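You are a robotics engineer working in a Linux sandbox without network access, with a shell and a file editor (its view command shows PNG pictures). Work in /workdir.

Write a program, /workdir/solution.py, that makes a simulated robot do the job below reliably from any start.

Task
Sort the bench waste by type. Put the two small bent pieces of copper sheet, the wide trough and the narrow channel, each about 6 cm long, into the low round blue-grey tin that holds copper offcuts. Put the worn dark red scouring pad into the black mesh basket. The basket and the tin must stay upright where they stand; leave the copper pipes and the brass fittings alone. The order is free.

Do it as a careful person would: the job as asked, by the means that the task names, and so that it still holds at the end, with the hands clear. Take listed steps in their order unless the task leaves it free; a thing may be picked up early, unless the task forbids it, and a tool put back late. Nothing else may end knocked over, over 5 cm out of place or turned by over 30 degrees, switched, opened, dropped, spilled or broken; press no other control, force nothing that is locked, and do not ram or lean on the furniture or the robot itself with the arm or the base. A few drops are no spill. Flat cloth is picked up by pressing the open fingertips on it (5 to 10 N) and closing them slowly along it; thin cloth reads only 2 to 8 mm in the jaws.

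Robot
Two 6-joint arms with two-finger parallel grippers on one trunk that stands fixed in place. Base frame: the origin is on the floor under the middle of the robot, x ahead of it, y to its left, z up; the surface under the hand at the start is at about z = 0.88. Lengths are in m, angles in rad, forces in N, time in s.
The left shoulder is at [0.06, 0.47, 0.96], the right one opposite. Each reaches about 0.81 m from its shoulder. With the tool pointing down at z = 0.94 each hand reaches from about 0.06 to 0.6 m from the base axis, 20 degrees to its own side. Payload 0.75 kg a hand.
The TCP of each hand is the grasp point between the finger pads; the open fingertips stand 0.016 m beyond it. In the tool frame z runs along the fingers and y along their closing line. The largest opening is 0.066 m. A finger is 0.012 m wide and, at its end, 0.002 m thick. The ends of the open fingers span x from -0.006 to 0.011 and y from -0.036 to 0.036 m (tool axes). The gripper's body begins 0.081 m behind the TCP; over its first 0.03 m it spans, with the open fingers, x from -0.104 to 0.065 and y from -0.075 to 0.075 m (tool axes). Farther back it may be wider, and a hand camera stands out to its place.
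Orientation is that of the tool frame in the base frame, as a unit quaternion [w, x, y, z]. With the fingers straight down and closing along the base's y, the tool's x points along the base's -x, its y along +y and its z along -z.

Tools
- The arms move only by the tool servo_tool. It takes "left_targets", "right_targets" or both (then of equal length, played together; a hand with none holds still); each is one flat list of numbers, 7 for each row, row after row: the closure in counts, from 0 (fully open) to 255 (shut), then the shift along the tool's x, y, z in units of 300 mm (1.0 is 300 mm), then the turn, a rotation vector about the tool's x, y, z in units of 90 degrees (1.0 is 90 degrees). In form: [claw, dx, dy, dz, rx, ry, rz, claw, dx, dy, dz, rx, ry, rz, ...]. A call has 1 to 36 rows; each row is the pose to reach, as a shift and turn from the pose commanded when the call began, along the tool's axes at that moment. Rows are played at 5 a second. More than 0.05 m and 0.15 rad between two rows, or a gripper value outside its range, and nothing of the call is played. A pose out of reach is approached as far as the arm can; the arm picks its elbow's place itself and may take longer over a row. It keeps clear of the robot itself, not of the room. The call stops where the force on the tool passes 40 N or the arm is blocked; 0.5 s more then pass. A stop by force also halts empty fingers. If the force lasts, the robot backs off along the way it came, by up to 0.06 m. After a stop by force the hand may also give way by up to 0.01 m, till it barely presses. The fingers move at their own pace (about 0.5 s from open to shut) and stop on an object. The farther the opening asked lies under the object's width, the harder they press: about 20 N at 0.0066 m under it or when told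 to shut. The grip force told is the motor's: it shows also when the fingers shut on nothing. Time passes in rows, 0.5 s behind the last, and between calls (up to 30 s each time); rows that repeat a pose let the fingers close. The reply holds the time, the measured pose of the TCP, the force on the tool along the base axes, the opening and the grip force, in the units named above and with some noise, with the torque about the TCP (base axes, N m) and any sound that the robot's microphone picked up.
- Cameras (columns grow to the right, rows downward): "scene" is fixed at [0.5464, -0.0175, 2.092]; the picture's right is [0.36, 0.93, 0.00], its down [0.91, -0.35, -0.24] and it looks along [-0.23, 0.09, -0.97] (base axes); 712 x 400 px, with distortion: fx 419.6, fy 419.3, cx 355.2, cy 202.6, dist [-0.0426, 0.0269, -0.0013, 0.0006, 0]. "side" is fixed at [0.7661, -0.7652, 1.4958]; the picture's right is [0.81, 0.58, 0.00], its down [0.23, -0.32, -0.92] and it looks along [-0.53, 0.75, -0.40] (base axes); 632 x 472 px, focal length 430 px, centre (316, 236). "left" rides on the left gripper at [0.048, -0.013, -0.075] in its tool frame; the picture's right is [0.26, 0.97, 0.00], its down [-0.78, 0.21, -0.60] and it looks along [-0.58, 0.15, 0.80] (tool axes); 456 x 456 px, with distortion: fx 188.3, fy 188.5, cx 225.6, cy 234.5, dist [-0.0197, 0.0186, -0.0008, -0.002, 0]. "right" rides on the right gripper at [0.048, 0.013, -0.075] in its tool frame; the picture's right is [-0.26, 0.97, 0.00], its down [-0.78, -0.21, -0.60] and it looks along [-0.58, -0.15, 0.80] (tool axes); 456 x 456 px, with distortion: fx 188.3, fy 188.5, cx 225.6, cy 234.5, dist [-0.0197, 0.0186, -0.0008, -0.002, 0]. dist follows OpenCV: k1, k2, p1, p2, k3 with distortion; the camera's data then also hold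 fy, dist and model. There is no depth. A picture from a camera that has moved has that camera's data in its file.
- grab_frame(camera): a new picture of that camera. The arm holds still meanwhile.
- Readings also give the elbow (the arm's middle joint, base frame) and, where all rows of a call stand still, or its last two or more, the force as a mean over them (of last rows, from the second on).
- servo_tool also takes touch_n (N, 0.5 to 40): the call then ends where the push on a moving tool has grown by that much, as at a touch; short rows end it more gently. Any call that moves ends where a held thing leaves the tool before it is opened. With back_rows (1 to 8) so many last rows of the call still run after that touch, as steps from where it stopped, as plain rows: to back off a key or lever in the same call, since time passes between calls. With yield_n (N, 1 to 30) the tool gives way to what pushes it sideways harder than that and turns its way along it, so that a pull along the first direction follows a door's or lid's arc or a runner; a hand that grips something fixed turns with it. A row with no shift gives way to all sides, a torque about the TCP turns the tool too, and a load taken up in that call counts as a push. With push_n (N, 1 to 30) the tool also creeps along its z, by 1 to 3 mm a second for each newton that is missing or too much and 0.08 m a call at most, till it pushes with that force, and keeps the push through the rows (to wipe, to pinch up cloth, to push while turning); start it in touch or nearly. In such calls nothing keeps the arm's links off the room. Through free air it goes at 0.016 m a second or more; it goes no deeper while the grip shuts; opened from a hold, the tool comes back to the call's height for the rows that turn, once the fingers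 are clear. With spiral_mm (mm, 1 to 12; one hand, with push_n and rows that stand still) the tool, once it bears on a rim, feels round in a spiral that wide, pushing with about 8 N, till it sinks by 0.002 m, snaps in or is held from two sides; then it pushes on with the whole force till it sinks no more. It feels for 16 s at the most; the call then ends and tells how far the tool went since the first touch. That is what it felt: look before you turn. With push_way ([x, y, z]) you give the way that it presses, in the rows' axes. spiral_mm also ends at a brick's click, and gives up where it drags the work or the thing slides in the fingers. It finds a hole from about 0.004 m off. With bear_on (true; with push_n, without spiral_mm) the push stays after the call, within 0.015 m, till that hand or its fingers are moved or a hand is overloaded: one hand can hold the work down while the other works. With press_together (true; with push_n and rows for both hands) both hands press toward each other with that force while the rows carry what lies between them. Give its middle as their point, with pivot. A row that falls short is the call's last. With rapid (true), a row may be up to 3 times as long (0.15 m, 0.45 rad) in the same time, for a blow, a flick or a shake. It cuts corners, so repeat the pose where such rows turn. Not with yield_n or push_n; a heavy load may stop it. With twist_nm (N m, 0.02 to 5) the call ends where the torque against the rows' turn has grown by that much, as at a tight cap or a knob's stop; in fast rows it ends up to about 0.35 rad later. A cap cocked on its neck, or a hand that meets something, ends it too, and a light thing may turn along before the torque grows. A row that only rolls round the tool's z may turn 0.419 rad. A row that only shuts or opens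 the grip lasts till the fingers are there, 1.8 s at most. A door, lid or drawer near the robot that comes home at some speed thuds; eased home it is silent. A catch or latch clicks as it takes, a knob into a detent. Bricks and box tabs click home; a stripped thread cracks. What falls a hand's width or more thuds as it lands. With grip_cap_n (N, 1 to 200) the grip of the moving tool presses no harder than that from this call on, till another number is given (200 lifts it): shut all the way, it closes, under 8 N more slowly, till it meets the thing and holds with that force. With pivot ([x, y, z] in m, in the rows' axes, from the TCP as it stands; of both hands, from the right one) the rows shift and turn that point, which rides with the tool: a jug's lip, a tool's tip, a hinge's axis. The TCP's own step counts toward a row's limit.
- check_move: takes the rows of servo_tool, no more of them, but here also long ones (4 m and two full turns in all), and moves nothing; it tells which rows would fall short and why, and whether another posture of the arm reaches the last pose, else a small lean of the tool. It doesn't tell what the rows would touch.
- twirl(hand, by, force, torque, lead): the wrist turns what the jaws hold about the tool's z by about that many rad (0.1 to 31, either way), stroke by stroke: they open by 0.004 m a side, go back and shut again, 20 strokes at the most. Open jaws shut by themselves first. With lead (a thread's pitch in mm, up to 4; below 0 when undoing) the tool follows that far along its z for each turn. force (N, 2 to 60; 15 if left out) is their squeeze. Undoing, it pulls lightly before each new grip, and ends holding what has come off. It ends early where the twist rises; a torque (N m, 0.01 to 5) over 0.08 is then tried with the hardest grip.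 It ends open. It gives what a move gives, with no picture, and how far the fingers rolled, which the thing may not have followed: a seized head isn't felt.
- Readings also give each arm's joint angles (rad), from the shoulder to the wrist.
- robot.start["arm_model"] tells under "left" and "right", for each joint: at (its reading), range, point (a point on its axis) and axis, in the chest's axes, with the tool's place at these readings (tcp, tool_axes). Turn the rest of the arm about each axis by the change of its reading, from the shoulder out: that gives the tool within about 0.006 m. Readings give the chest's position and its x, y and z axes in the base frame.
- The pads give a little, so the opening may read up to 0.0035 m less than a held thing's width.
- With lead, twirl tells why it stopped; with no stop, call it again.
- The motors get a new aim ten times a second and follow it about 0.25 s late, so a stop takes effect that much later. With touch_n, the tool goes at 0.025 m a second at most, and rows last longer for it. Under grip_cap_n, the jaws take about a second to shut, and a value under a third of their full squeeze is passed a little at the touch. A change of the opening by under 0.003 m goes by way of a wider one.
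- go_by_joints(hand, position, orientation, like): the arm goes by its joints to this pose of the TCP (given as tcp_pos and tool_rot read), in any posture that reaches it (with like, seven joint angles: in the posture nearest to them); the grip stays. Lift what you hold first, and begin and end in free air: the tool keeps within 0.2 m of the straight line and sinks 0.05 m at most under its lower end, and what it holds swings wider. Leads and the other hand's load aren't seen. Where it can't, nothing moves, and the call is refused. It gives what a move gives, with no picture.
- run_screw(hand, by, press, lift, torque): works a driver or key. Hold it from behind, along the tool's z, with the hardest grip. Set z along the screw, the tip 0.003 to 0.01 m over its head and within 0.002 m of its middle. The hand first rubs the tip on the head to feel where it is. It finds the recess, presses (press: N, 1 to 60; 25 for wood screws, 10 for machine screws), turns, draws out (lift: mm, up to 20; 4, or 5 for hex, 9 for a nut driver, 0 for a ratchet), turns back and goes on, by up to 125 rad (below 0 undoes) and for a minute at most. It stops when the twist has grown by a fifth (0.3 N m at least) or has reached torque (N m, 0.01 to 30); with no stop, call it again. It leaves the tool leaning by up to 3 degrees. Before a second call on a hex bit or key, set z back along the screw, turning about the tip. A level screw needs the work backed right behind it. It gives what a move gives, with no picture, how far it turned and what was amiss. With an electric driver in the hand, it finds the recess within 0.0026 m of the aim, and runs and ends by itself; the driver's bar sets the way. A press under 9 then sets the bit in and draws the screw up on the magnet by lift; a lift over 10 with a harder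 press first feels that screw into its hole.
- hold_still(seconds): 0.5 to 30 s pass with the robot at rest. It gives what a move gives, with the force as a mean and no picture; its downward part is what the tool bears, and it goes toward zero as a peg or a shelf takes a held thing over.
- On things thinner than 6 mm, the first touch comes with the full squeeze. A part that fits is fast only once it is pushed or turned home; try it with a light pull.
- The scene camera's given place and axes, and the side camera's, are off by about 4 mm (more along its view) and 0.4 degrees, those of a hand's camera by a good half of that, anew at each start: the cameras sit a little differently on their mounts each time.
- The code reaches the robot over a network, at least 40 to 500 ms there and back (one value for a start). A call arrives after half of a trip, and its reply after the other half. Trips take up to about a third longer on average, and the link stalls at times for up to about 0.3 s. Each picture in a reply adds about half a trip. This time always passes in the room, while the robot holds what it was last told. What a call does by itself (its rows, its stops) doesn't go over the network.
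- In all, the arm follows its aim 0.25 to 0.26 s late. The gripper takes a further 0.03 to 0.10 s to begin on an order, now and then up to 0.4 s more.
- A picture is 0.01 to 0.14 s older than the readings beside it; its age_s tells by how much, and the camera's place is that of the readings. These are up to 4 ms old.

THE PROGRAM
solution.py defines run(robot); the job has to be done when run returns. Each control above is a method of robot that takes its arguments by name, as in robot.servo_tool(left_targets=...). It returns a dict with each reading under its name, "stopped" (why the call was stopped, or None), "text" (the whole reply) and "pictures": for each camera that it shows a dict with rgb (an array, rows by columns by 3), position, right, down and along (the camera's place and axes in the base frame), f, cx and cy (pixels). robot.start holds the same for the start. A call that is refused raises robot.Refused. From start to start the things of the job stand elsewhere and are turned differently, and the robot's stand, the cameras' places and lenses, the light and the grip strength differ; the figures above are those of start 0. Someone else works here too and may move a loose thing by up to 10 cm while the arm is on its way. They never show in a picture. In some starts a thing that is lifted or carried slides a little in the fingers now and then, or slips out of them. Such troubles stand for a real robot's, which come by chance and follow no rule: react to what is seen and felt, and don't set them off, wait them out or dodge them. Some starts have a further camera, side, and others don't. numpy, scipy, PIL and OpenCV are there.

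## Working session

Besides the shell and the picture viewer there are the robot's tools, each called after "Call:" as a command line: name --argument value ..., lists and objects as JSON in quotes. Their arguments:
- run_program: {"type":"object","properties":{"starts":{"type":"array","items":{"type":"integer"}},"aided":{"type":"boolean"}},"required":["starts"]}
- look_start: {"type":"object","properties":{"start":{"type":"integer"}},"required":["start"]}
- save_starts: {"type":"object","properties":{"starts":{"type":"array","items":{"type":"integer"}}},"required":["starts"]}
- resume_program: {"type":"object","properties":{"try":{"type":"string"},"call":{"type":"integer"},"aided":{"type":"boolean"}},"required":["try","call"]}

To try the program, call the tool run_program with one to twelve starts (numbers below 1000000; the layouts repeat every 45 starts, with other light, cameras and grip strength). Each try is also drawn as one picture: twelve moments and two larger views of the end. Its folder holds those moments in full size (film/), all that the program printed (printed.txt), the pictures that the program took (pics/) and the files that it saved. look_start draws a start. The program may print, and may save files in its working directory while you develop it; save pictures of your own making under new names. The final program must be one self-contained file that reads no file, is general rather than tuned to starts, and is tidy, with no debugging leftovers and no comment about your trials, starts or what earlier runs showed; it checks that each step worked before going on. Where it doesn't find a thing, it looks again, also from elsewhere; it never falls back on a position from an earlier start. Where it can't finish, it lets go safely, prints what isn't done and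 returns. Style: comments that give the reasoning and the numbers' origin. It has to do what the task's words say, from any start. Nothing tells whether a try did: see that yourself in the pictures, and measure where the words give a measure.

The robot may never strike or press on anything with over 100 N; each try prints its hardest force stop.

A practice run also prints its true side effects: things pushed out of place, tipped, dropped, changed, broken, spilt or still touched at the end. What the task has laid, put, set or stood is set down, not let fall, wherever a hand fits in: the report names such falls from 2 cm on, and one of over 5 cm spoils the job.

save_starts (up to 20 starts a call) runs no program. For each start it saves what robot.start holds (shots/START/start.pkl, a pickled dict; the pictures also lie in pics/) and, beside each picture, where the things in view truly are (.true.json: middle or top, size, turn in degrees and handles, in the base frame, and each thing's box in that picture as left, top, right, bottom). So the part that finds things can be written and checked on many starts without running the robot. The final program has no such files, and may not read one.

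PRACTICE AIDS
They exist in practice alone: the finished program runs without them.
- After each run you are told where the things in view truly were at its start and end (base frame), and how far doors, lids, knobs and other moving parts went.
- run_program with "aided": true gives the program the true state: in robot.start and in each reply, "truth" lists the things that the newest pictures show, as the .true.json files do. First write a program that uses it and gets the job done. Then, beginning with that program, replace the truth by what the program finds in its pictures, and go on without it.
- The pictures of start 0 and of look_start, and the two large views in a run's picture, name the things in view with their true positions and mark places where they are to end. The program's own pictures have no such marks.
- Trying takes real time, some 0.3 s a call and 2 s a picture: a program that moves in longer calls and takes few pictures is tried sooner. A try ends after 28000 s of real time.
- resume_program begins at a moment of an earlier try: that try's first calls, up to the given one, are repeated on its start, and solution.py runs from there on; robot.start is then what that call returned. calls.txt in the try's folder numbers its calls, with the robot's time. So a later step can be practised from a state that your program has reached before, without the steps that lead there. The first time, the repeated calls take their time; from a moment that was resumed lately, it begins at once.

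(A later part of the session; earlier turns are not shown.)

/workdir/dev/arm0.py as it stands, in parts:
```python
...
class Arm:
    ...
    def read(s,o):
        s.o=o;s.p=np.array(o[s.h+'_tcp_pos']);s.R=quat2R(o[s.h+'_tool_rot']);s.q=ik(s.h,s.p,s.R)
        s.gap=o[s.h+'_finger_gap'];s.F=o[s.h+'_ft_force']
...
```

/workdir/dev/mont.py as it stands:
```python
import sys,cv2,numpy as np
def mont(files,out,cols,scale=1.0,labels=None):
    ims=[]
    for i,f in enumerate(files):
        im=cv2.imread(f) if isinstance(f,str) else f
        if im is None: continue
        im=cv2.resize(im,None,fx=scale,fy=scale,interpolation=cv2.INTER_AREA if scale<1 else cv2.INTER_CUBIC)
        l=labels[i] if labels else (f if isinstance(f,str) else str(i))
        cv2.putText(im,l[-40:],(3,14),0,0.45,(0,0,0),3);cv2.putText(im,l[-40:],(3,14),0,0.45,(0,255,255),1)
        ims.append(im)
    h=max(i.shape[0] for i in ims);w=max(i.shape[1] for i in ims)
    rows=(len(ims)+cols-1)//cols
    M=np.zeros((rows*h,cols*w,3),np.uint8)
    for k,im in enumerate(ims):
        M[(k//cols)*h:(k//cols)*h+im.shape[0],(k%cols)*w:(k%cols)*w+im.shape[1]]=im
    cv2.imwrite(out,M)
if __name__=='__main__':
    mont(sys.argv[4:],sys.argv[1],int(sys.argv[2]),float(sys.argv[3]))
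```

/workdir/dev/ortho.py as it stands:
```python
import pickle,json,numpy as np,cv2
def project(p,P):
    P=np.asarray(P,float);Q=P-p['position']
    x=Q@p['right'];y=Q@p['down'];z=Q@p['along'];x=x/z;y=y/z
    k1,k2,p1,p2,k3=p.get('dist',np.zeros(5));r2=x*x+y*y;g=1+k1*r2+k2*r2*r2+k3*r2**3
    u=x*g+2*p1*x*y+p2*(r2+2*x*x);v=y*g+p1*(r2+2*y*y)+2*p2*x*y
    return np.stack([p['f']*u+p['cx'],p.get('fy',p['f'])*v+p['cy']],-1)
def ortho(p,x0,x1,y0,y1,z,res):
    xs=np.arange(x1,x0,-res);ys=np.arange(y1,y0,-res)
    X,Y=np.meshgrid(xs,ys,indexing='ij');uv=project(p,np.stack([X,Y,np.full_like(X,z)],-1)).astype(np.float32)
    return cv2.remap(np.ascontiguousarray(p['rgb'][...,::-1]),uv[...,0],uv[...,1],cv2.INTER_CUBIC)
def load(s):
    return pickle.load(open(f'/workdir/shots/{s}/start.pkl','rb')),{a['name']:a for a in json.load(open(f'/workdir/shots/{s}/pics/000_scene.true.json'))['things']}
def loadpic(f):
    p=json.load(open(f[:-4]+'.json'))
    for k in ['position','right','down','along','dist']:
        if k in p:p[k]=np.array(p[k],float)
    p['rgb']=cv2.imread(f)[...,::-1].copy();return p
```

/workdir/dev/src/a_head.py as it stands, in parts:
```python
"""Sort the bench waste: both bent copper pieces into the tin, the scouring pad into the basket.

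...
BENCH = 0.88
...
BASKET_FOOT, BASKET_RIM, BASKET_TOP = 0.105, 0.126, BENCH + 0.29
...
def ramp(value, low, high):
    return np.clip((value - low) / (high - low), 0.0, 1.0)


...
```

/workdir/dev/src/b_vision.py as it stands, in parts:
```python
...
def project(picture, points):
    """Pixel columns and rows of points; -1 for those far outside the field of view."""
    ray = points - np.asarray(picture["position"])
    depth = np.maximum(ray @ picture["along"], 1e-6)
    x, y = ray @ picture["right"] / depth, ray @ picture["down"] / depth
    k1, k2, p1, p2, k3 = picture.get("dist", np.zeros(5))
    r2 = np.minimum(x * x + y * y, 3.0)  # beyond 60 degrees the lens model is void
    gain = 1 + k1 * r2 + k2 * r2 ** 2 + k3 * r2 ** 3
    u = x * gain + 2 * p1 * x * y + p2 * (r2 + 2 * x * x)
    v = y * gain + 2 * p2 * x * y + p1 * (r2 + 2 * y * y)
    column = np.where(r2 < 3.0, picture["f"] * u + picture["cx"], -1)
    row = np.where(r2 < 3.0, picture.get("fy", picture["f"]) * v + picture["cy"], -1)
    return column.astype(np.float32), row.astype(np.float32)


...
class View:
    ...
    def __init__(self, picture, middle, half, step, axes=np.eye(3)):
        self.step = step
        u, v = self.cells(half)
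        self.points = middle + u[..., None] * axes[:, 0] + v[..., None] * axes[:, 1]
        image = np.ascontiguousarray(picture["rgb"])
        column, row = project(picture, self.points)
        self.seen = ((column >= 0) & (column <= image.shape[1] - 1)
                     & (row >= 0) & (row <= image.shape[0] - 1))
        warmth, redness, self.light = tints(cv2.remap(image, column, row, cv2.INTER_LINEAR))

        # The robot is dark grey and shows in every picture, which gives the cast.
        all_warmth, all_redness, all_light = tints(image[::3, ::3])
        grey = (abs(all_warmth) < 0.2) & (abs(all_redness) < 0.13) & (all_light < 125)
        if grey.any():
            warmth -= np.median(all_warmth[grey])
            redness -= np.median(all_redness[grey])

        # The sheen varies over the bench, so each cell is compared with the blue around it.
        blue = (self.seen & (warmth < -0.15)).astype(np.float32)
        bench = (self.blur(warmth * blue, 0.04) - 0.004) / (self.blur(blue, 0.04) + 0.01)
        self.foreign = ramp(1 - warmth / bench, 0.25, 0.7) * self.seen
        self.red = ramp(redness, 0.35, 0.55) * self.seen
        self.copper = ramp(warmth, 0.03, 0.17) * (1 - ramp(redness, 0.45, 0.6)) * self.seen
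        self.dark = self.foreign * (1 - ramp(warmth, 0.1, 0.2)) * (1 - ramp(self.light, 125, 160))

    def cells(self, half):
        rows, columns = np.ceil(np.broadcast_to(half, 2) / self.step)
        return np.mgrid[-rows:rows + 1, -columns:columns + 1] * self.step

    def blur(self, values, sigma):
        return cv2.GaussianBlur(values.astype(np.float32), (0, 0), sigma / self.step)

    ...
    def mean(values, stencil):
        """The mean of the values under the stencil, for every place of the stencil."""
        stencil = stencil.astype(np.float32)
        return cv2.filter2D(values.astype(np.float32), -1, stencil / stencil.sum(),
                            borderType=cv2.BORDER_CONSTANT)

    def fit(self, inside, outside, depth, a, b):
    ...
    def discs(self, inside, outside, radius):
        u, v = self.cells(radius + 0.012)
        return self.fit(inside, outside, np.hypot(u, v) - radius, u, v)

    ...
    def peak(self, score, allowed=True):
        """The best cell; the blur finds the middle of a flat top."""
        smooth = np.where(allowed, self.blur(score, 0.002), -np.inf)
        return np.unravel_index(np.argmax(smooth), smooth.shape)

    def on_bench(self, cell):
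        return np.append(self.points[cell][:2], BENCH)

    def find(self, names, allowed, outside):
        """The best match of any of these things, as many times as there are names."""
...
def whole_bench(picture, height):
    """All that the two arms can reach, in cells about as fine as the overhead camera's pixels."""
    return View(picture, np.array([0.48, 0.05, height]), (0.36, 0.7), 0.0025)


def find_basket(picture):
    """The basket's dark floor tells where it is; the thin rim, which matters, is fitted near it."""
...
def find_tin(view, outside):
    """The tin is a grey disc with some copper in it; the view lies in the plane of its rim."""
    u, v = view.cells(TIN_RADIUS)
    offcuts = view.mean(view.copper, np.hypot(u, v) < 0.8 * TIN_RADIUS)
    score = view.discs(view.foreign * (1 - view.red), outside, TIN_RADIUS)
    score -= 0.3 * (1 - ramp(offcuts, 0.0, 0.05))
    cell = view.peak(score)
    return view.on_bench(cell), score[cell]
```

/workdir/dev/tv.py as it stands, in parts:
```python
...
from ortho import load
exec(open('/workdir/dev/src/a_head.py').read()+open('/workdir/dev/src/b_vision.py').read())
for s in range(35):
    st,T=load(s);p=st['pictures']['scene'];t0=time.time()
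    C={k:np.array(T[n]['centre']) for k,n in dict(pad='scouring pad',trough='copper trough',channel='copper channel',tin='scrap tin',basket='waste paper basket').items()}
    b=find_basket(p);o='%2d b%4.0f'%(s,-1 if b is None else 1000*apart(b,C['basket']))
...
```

```bash
cd /workdir/dev; cat > /tmp/p.py <<'E'
import cv2,numpy as np,time
from scipy.signal import fftconvolve
a=np.random.rand(289,561).astype(np.float32);k=np.random.rand(41,41).astype(np.float32)
def T(n,f,r=5):
    t=time.time()
    for i in range(r):f()
    print(n,round((time.time()-t)/r*1000,1),'ms')
T('mt',lambda:cv2.matchTemplate(np.pad(a,20),k,cv2.TM_CCORR))
T('fc',lambda:fftconvolve(a,k[::-1,::-1],'same'))
E
python3 /tmp/p.py
python3 - <<'E'
import re
s=open('/workdir/dev/src/b_vision.py').read()
s=s.replace('''        stencil = stencil.astype(np.float32)
        return cv2.filter2D(values.astype(np.float32), -1, stencil / stencil.sum(),
                            borderType=cv2.BORDER_CONSTANT)
''','''        padded = np.pad(values.astype(np.float32), len(stencil) // 2)
        return cv2.matchTemplate(padded, np.float32(stencil / stencil.sum()), cv2.TM_CCORR)
''')
open('/workdir/dev/src/b_vision.py','w').write(s)
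E
timeout 500 python3 -u tv.py
```

```text
mt 9.3 ms
fc 14.4 ms
 0 b   4 tin   6 0.92 (0.43) pad   7 0.86 (0.04) ch   5 0.75 tr   4 0.73 (0.52 ch [0.84 0.36]) 3.7s
 1 b  17 tin   8 0.88 (0.35) pad  11 0.85 (0.10) tr  11 0.86 ch  10 0.80 (0.60 tr [0.64 0.72]) 2.7s
 2 b   7 tin   3 0.88 (0.48) pad   2 0.85 (0.22) tr   4 0.84 ch   1 0.79 (0.69 tr [0.61 0.73]) 2.6s
 3 b   4 tin   4 0.92 (0.39) pad   4 0.90 (0.12) tr   6 0.88 ch   3 0.83 (0.62 ch [ 0.66 -0.36]) 2.6s
 4 b   5 tin   9 0.94 (0.34) pad   8 0.88 (0.03) tr  10 0.91 ch   9 0.83 (0.53 ch [0.5  0.67]) 2.4s
 5 b   2 tin  10 0.93 (0.49) pad  10 0.89 (0.07) ch  10 0.82 tr 833 0.82 (0.85 tr [ 0.59 -0.09]) 2.7s
 6 b  10 tin   5 0.95 (0.33) pad   4 0.85 (0.21) ch   4 0.84 tr   4 0.84 (0.63 ch [0.84 0.31]) 2.4s
 7 b   7 tin  12 0.73 (0.35) pad  12 0.86 (0.10) tr  10 0.86 ch  14 0.81 (0.69 ch [0.6  0.74]) 2.2s
 8 b   9 tin  19 0.92 (0.32) pad  14 0.88 (0.15) tr  15 0.77 ch  15 0.74 (0.46 tr [0.26 0.41]) 2.3s
 9 b   8 tin   6 0.91 (0.53) pad   8 0.87 (0.09) ch   6 0.82 tr   4 0.78 (0.64 ch [ 0.71 -0.36]) 2.3s
10 b   3 tin   6 0.94 (0.63) pad   5 0.87 (0.10) ch   7 0.83 tr   5 0.81 (0.66 ch [ 0.65 -0.3 ]) 2.5s
11 b   7 tin   9 0.94 (0.46) pad   9 0.92 (0.09) tr   4 0.90 ch   6 0.90 (0.60 ch [ 0.67 -0.3 ]) 2.4s
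12 b   8 tin   2 0.91 (0.46) pad   3 0.84 (0.23) tr   3 0.83 ch   3 0.76 (0.63 tr [0.66 0.74]) 2.3s
13 b   1 tin   1 0.96 (0.31) pad   2 0.89 (0.01) tr   2 0.90 ch   1 0.82 (0.59 ch [ 0.76 -0.3 ]) 2.2s
14 b   9 tin   8 0.88 (0.44) pad   8 0.83 (0.15) tr   9 0.82 ch   7 0.73 (0.67 ch [ 0.83 -0.6 ]) 2.2s
15 b  10 tin  15 0.96 (0.49) pad  15 0.91 (0.12) tr  13 0.86 ch  14 0.82 (0.62 ch [ 0.68 -0.42]) 2.2s
16 b  23 tin  16 0.96 (0.55) pad  16 0.88 (0.14) tr  21 0.91 ch  17 0.87 (0.76 tr [0.83 0.4 ]) 2.4s
17 b  11 tin  12 0.91 (0.47) pad  14 0.87 (0.11) tr  13 0.84 ch  15 0.79 (0.54 ch [ 0.68 -0.41]) 2.4s
18 b   6 tin   8 0.96 (0.38) pad   9 0.91 (0.02) tr  10 0.87 ch  12 0.85 (0.69 tr [0.37 0.42]) 2.7s
19 b  10 tin   8 0.93 (0.46) pad  11 0.83 (0.09) tr   9 0.86 ch   8 0.82 (0.58 ch [ 0.76 -0.4 ]) 2.6s
20 b  10 tin  11 0.85 (0.32) pad  11 0.86 (0.11) tr  10 0.81 ch  10 0.74 (0.43 tr [0.32 0.39]) 2.3s
21 b   9 tin  10 0.93 (0.32) pad   8 0.86 (0.12) tr   7 0.84 ch  10 0.79 (0.47 ch [ 0.57 -0.36]) 2.3s
22 b   6 tin   3 0.94 (0.36) pad   5 0.90 (0.17) tr   5 0.86 ch   3 0.85 (0.66 ch [ 0.7  -0.16]) 2.2s
23 b   7 tin  14 0.93 (0.31) pad  13 0.85 (0.12) tr  11 0.88 ch  14 0.81 (0.72 tr [0.65 0.74]) 2.1s
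24 b   8 tin  10 0.93 (0.33) pad  10 0.88 (0.09) tr   8 0.91 ch   8 0.82 (0.50 ch [0.25 0.64]) 2.4s
25 b   7 tin   6 0.90 (0.47) pad   4 0.87 (0.15) tr   6 0.87 ch   8 0.78 (0.54 ch [ 0.71 -0.35]) 2.2s
26 b  14 tin   7 0.95 (0.59) pad  11 0.88 (0.10) ch  10 0.86 tr   9 0.83 (0.79 ch [0.83 0.46]) 2.2s
27 b  14 tin 169 0.58 (0.58) pad  11 0.85 (0.32) tr   7 0.81 ch  10 0.72 (0.45 ch [ 0.58 -0.44]) 2.1s
28 b  15 tin   5 0.89 (0.49) pad   5 0.88 (0.14) tr   7 0.90 ch   4 0.87 (0.54 ch [ 0.57 -0.15]) 2.2s
29 b   6 tin   4 0.90 (0.42) pad   2 0.89 (0.14) tr   5 0.83 ch   3 0.78 (0.61 ch [ 0.84 -0.61]) 2.2s
30 b   2 tin   6 0.90 (0.51) pad   4 0.85 (0.18) tr   4 0.87 ch   5 0.85 (0.61 ch [ 0.71 -0.45]) 2.2s
31 b   9 tin  15 0.95 (0.56) pad  15 0.88 (0.09) tr  16 0.84 ch  15 0.74 (0.62 ch [ 0.68 -0.41]) 2.2s
32 b   9 tin   4 0.95 (0.32) pad   4 0.92 (0.10) tr   5 0.91 ch   4 0.84 (0.64 ch [ 0.71 -0.36]) 2.1s
33 b   9 tin   4 0.92 (0.44) pad   5 0.90 (0.09) tr   6 0.88 ch   4 0.82 (0.52 ch [ 0.57 -0.25]) 2.1s
34 b   5 tin   7 0.94 (0.32) pad   5 0.85 (0.11) tr   4 0.86 ch   6 0.80 (0.52 ch [ 0.66 -0.3 ]) 2.1s
```

```bash
cd /workdir; python3 - <<'E'
import sys;sys.path.insert(0,'/workdir/dev')
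from ortho import *;from mont import mont
ims=[];L=[]
for s,x,y in [(1,.64,.72),(2,.61,.73),(5,.6,.73),(7,.6,.74),(23,.65,.74),(16,.83,.4),(26,.83,.46),(18,.37,.42),(3,.66,-.36),(10,.65,-.3),(22,.7,-.16),(32,.71,-.36),(14,.83,-.6),(28,.57,-.15),(8,.47,-.18),(27,.47,-.19),(20,.53,-.17),(0,.5,-.04)]:
    st,T=load(s);ims.append(ortho(st['pictures']['scene'],x-.08,x+.08,y-.08,y+.08,.886,.001));L.append(str(s))
mont(ims,'/workdir/view/a.png',9,1,L)
E
```

```text
(no output)
```

View /workdir/view/a.png

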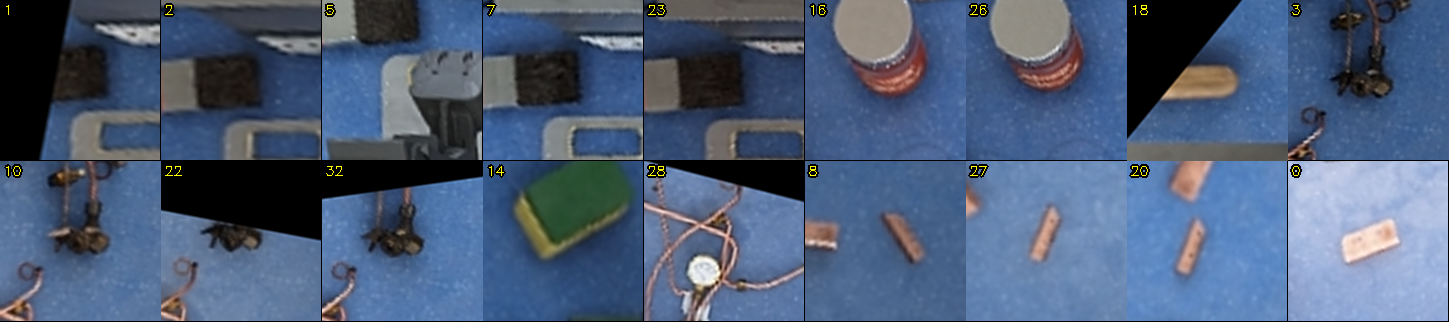

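```bash
cd /workdir/dev; python3 - <<'E'
s=open('/workdir/dev/src/b_vision.py').read()
a=s.index("        blue = (self.seen &");b=s.index("    def cells(")
s=s[:a]+'''        blue = self.seen & (warmth < -0.15)
        weight = self.blur(blue, 0.04) + 0.01
        bench_warmth = (self.blur(warmth * blue, 0.04) - 0.004) / weight
        shade = self.light * weight / (self.blur(self.light * blue, 0.04) + 1.5)
        self.foreign = np.where(self.seen, np.maximum(ramp(1 - warmth / bench_warmth, 0.25, 0.7),
                                                      1 - ramp(shade, 0.25, 0.4)), 1.0)
        self.red = ramp(redness, 0.35, 0.55) * self.seen
        self.copper = (ramp(warmth, 0.0, 0.14) * ramp(redness, 0.02, 0.1) * ramp(shade, 0.45, 0.75)
                       * (1 - ramp(redness, 0.42, 0.55)) * self.seen)
        self.dark = (self.foreign * (1 - ramp(warmth, 0.1, 0.2)) * (1 - ramp(shade, 0.7, 0.9))
                     * self.seen)

'''+s[b:]
s=s.replace("view.foreign * (1 - view.red), outside","view.foreign * (1 - view.red) * view.seen, outside")
open('/workdir/dev/src/b_vision.py','w').write(s)
E
timeout 500 python3 -u tv.py | sed 's/ [0-9.]*s$//'
```

```text
 0 b   4 tin   6 0.92 (0.34) pad   7 0.86 (0.04) ch   5 0.75 tr   4 0.71 (0.48 ch [0.84 0.36])
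 1 b  17 tin   8 0.89 (0.33) pad  11 0.85 (0.10) tr  11 0.87 ch  10 0.82 (0.45 tr [0.31 0.46])
 2 b   7 tin   3 0.90 (0.34) pad   2 0.85 (0.22) tr   4 0.83 ch   1 0.79 (0.46 ch [ 0.57 -0.3 ])
 3 b   4 tin   4 0.92 (0.42) pad   4 0.90 (0.12) tr   6 0.89 ch   3 0.85 (0.49 tr [0.26 0.47])
 4 b   5 tin   9 0.94 (0.32) pad   8 0.88 (0.03) tr  10 0.92 ch   9 0.82 (0.48 ch [ 0.62 -0.19])
 5 b   2 tin  10 0.93 (0.35) pad  10 0.89 (0.07) tr   9 0.85 ch  10 0.82 (0.48 tr [0.33 0.47])
 6 b  10 tin   5 0.95 (0.33) pad   4 0.85 (0.21) ch   4 0.86 tr   4 0.85 (0.60 ch [0.84 0.31])
 7 b   7 tin  12 0.73 (0.33) pad  12 0.86 (0.10) tr  10 0.88 ch  14 0.83 (0.56 ch [0.84 0.42])
 8 b   9 tin  19 0.92 (0.32) pad  14 0.88 (0.15) tr  15 0.81 ch  15 0.74 (0.46 tr [0.26 0.41])
 9 b   8 tin   6 0.91 (0.32) pad   8 0.87 (0.09) ch   6 0.84 tr   4 0.81 (0.47 tr [0.32 0.47])
10 b   3 tin   6 0.94 (0.44) pad   5 0.87 (0.10) tr   5 0.84 ch   7 0.84 (0.50 ch [ 0.57 -0.24])
11 b   7 tin   9 0.94 (0.31) pad   9 0.92 (0.09) tr   4 0.90 ch   6 0.90 (0.54 ch [ 0.58 -0.25])
12 b   8 tin   2 0.91 (0.35) pad   3 0.84 (0.23) tr   3 0.84 ch   3 0.78 (0.46 ch [ 0.62 -0.3 ])
13 b   1 tin   1 0.96 (0.31) pad   2 0.89 (0.01) tr   3 0.91 ch   1 0.84 (0.50 ch [ 0.67 -0.25])
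14 b   9 tin   8 0.88 (0.44) pad   8 0.83 (0.15) tr   9 0.83 ch   7 0.75 (0.64 ch [0.84 0.47])
15 b  10 tin  15 0.96 (0.35) pad  15 0.91 (0.12) tr  13 0.86 ch  14 0.83 (0.47 tr [0.27 0.42])
16 b  23 tin  16 0.96 (0.50) pad  16 0.88 (0.14) tr  21 0.92 ch  17 0.87 (0.73 tr [0.83 0.4 ])
17 b  11 tin  12 0.91 (0.34) pad  14 0.87 (0.11) tr  13 0.85 ch  15 0.80 (0.45 ch [ 0.59 -0.35])
18 b   6 tin   8 0.96 (0.33) pad   9 0.91 (0.02) tr  10 0.87 ch  12 0.87 (0.51 ch [ 0.69 -0.34])
19 b  10 tin   8 0.93 (0.33) pad  11 0.83 (0.09) tr   9 0.88 ch   8 0.84 (0.46 ch [ 0.67 -0.35])
20 b  10 tin  11 0.85 (0.32) pad  11 0.86 (0.11) tr  10 0.83 ch  10 0.77 (0.43 tr [0.32 0.39])
21 b   9 tin  10 0.93 (0.32) pad   8 0.86 (0.12) tr   7 0.86 ch  10 0.81 (0.49 ch [ 0.57 -0.36])
22 b   6 tin   3 0.94 (0.36) pad   5 0.90 (0.17) tr   7 0.88 ch   3 0.86 (0.52 ch [ 0.62 -0.1 ])
23 b   7 tin  14 0.93 (0.31) pad  13 0.85 (0.12) tr  11 0.89 ch  14 0.81 (0.48 ch [ 0.61 -0.29])
24 b   8 tin  10 0.94 (0.33) pad  10 0.88 (0.09) tr   8 0.92 ch   8 0.83 (0.49 ch [0.25 0.64])
25 b   7 tin   6 0.91 (0.32) pad   4 0.87 (0.15) tr   6 0.86 ch   8 0.77 (0.39 tr [0.31 0.47])
26 b  14 tin   7 0.95 (0.40) pad  11 0.88 (0.10) ch  10 0.87 tr   7 0.84 (0.77 ch [0.83 0.46])
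27 b  14 tin  11 0.50 (0.34) pad  11 0.85 (0.32) tr   7 0.83 ch  10 0.76 (0.47 ch [ 0.58 -0.44])
28 b  15 tin   5 0.89 (0.49) pad   5 0.88 (0.14) tr   7 0.90 ch   4 0.87 (0.54 ch [ 0.57 -0.15])
29 b   6 tin   4 0.91 (0.42) pad   2 0.89 (0.14) tr   5 0.84 ch   3 0.79 (0.46 tr [0.27 0.53])
30 b   2 tin   6 0.90 (0.35) pad   4 0.85 (0.18) tr   4 0.88 ch   5 0.85 (0.50 ch [ 0.62 -0.39])
31 b   9 tin  15 0.95 (0.31) pad  15 0.88 (0.09) tr  16 0.84 ch  18 0.77 (0.46 tr [0.28 0.42])
32 b   9 tin   4 0.95 (0.32) pad   4 0.92 (0.10) tr   5 0.92 ch   4 0.85 (0.54 ch [ 0.62 -0.3 ])
33 b   9 tin   4 0.92 (0.44) pad   5 0.90 (0.09) tr   6 0.89 ch   4 0.84 (0.52 ch [ 0.57 -0.25])
34 b   5 tin   7 0.94 (0.32) pad   5 0.85 (0.11) tr   4 0.87 ch   6 0.81 (0.48 ch [ 0.57 -0.24])
```

```bash
cd /workdir/dev; sed -i 's/padded = np.pad(values.astype(np.float32), len(stencil) \/\/ 2)/padded = np.pad(values.astype(np.float32), len(stencil) \/\/ 2, "edge")/' src/b_vision.py; cat > tv2.py <<'E'
import sys,time;sys.path.insert(0,'/workdir/dev')
from ortho import load
exec(open('/workdir/dev/src/a_head.py').read()+open('/workdir/dev/src/b_vision.py').read())
E=[]
for s in range(35):
    st,T=load(s);p=st['pictures']['scene']
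    C={k:np.array(T[n]['centre']) for k,n in dict(pad='scouring pad',tin='scrap tin',basket='waste paper basket').items()}
    b=find_basket(p)
    view = whole_bench(p, BENCH + 0.02);f=view.on_bench(view.peak(view.discs(view.dark, view.foreign, BASKET_FOOT + 0.003)))
    v=whole_bench(p,BENCH+.006);th=v.find(['pad'],v.seen,v.red)[0]
    e=np.r_[(b-C['basket'])[:2],(f-C['basket'])[:2],(th.centre-C['pad'])[:2]]*1000;E.append(e);print(s,e.round(),(p['position']-C['basket']).round(2))
E=np.array(E);print(E.std(0).round(1),(E[:,:2]-E[:,4:]).std(0),(E[:,:2]-.8*E[:,4:]).std(0),(E[:,2:4]-E[:,4:]).std(0))
E
python3 tv2.py
```

```text
0 [-4. -1. -8.  4. -7.  0.] [ 0.13 -0.18  1.07]
1 [ -5. -17.  -3.  -9.  -1. -11.] [-0.12 -0.39  1.06]
2 [-1. -7.  3.  5.  2.  1.] [-0.13 -0.41  1.08]
3 [-3. -2. -3. -2. -4. -2.] [ 0.05 -0.09  1.07]
4 [ 4.  4. -1. 10.  2.  8.] [ 0.17 -0.18  1.04]
5 [ 0. -2. 12.  2. 10. -1.] [-0.38 -0.2   1.03]
6 [-8. -7.  2. -3.  2. -3.] [-0.35 -0.15  1.14]
7 [-4.  6. -6. 12. -7. 10.] [-0.02 -0.28  1.09]
8 [ -2.  -8.   3.  -8.   2. -14.] [-0.15 -0.06  1.12]
9 [ 0. -8.  2. -8.  1. -7.] [-0.11 -0.16  1.08]
10 [-3. -1. -5.  1. -5.  2.] [ 0.03 -0.1   1.06]
11 [ 6. -4.  2. -2.  6. -5.] [ 0.18 -0.15  1.04]
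12 [-3. -8.  1.  5. -2.  2.] [-0.06 -0.47  1.07]
13 [-1. -1. -1. -1. -1. -2.] [-0.06 -0.01  1.07]
14 [-9. -1. -1.  8. -3.  7.] [-0.25 -0.3   1.08]
15 [  7.  -6.  13.  -6.  11. -10.] [-0.24 -0.01  1.06]
16 [-17. -15. -11. -11. -12. -11.] [-0.28 -0.2   1.07]
17 [11.  3. 15.  3. 14. -2.] [-0.11 -0.12  1.12]
18 [ 5. -3.  9. -3.  7. -5.] [-0.03 -0.01  1.08]
19 [-7. -7. -7. -7. -9. -7.] [ 0.01 -0.22  1.1 ]
20 [-8.  6.  3. 14. -2. 11.] [-0.44 -0.29  1.02]
21 [ 0. -9.  0. -7. -3. -7.] [-0.07 -0.23  1.11]
22 [-1. -6. -5.  4. -5. -1.] [ 0.17 -0.43  1.14]
23 [-6.  3. -8. 15. -8. 10.] [ 0.06 -0.31  1.09]
24 [ -1.  -8.  -1.  -6.  -3. -10.] [ 0.15 -0.25  1.08]
25 [-7.  3. -3.  5. -4.  3.] [-0.11 -0.07  1.08]
26 [-14.  -4. -10.   1. -11.   0.] [-0.23 -0.18  1.07]
27 [12. -7. 12.  5. 10.  2.] [ 0.07 -0.48  1.06]
28 [  8. -13.   2.  -1.   3.  -4.] [ 0.31 -0.43  1.03]
29 [-4. -4.  6.  4.  2. -0.] [-0.44 -0.31  1.03]
30 [2. 1. 2. 3. 2. 3.] [-0.1  -0.15  1.09]
31 [ 9. -1. 13. -1. 14. -4.] [-0.2   0.03  1.12]
32 [9. 3. 1. 5. 2. 3.] [ 0.3  -0.09  1.02]
33 [ 3. -9. -8.  3. -5. -1.] [ 0.24 -0.38  1.01]
34 [-5.  2. -1.  4. -1.  5.] [-0.17 -0.16  1.08]
[6.5 5.6 6.6 6.3 6.4 6.2] [4.11527766 4.03267268] [3.93185421 3.61101037] [1.96208968 1.76854604]
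```

```bash
cd /workdir/dev; cat > tv3.py <<'E'
import sys,time;sys.path.insert(0,'/workdir/dev')
from ortho import load,project as pj
from mont import mont
import numpy as np,cv2
ims=[]
for s in [0,12,27]:
    st,T=load(s);b=T['waste paper basket'];print(b)
    for cam in ['side','scene']:
        p=st['pictures'][cam];c=np.array(b['centre']);S=4
        im=cv2.resize(np.ascontiguousarray(p['rgb'][...,::-1]),None,fx=S,fy=S,interpolation=cv2.INTER_CUBIC)
        a=np.linspace(0,2*np.pi,25)
        for z,r,col in [(1.17,.126,(0,255,0)),(1.15,.126,(0,0,255)),(.88,.105,(0,255,255))]:
            for u,v in pj(p,np.c_[c[0]+r*np.cos(a),c[1]+r*np.sin(a),a*0+z]):cv2.circle(im,(int((u+.5)*S),int((v+.5)*S)),2,col,-1)
        u,v=(pj(p,c)*S).astype(int);im=np.pad(im,((300,300),(300,300),(0,0)));ims.append(im[v+40:v+560,u+60:u+540])
mont(ims[0::2]+ims[1::2],'/workdir/view/a.png',3,1,list('abcdef'))
E
python3 tv3.py
```

```text
{'name': 'waste paper basket', 'centre': [0.42, 0.159, 1.025], 'size': [0.26, 0.26, 0.29], 'yaw': -6.0, 'tilt': 0, 'foot_top_z': [0.88, 1.17], 'box': [350, 168, 466, 283]}
{'name': 'waste paper basket', 'centre': [0.404, 0.268, 1.025], 'size': [0.26, 0.26, 0.29], 'yaw': -84.0, 'tilt': 0, 'foot_top_z': [0.88, 1.17], 'box': [340, 96, 431, 200]}
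{'name': 'waste paper basket', 'centre': [0.318, 0.108, 1.025], 'size': [0.26, 0.26, 0.29], 'yaw': -168.0, 'tilt': 0, 'foot_top_z': [0.88, 1.17], 'box': [374, 140, 459, 237]}
```

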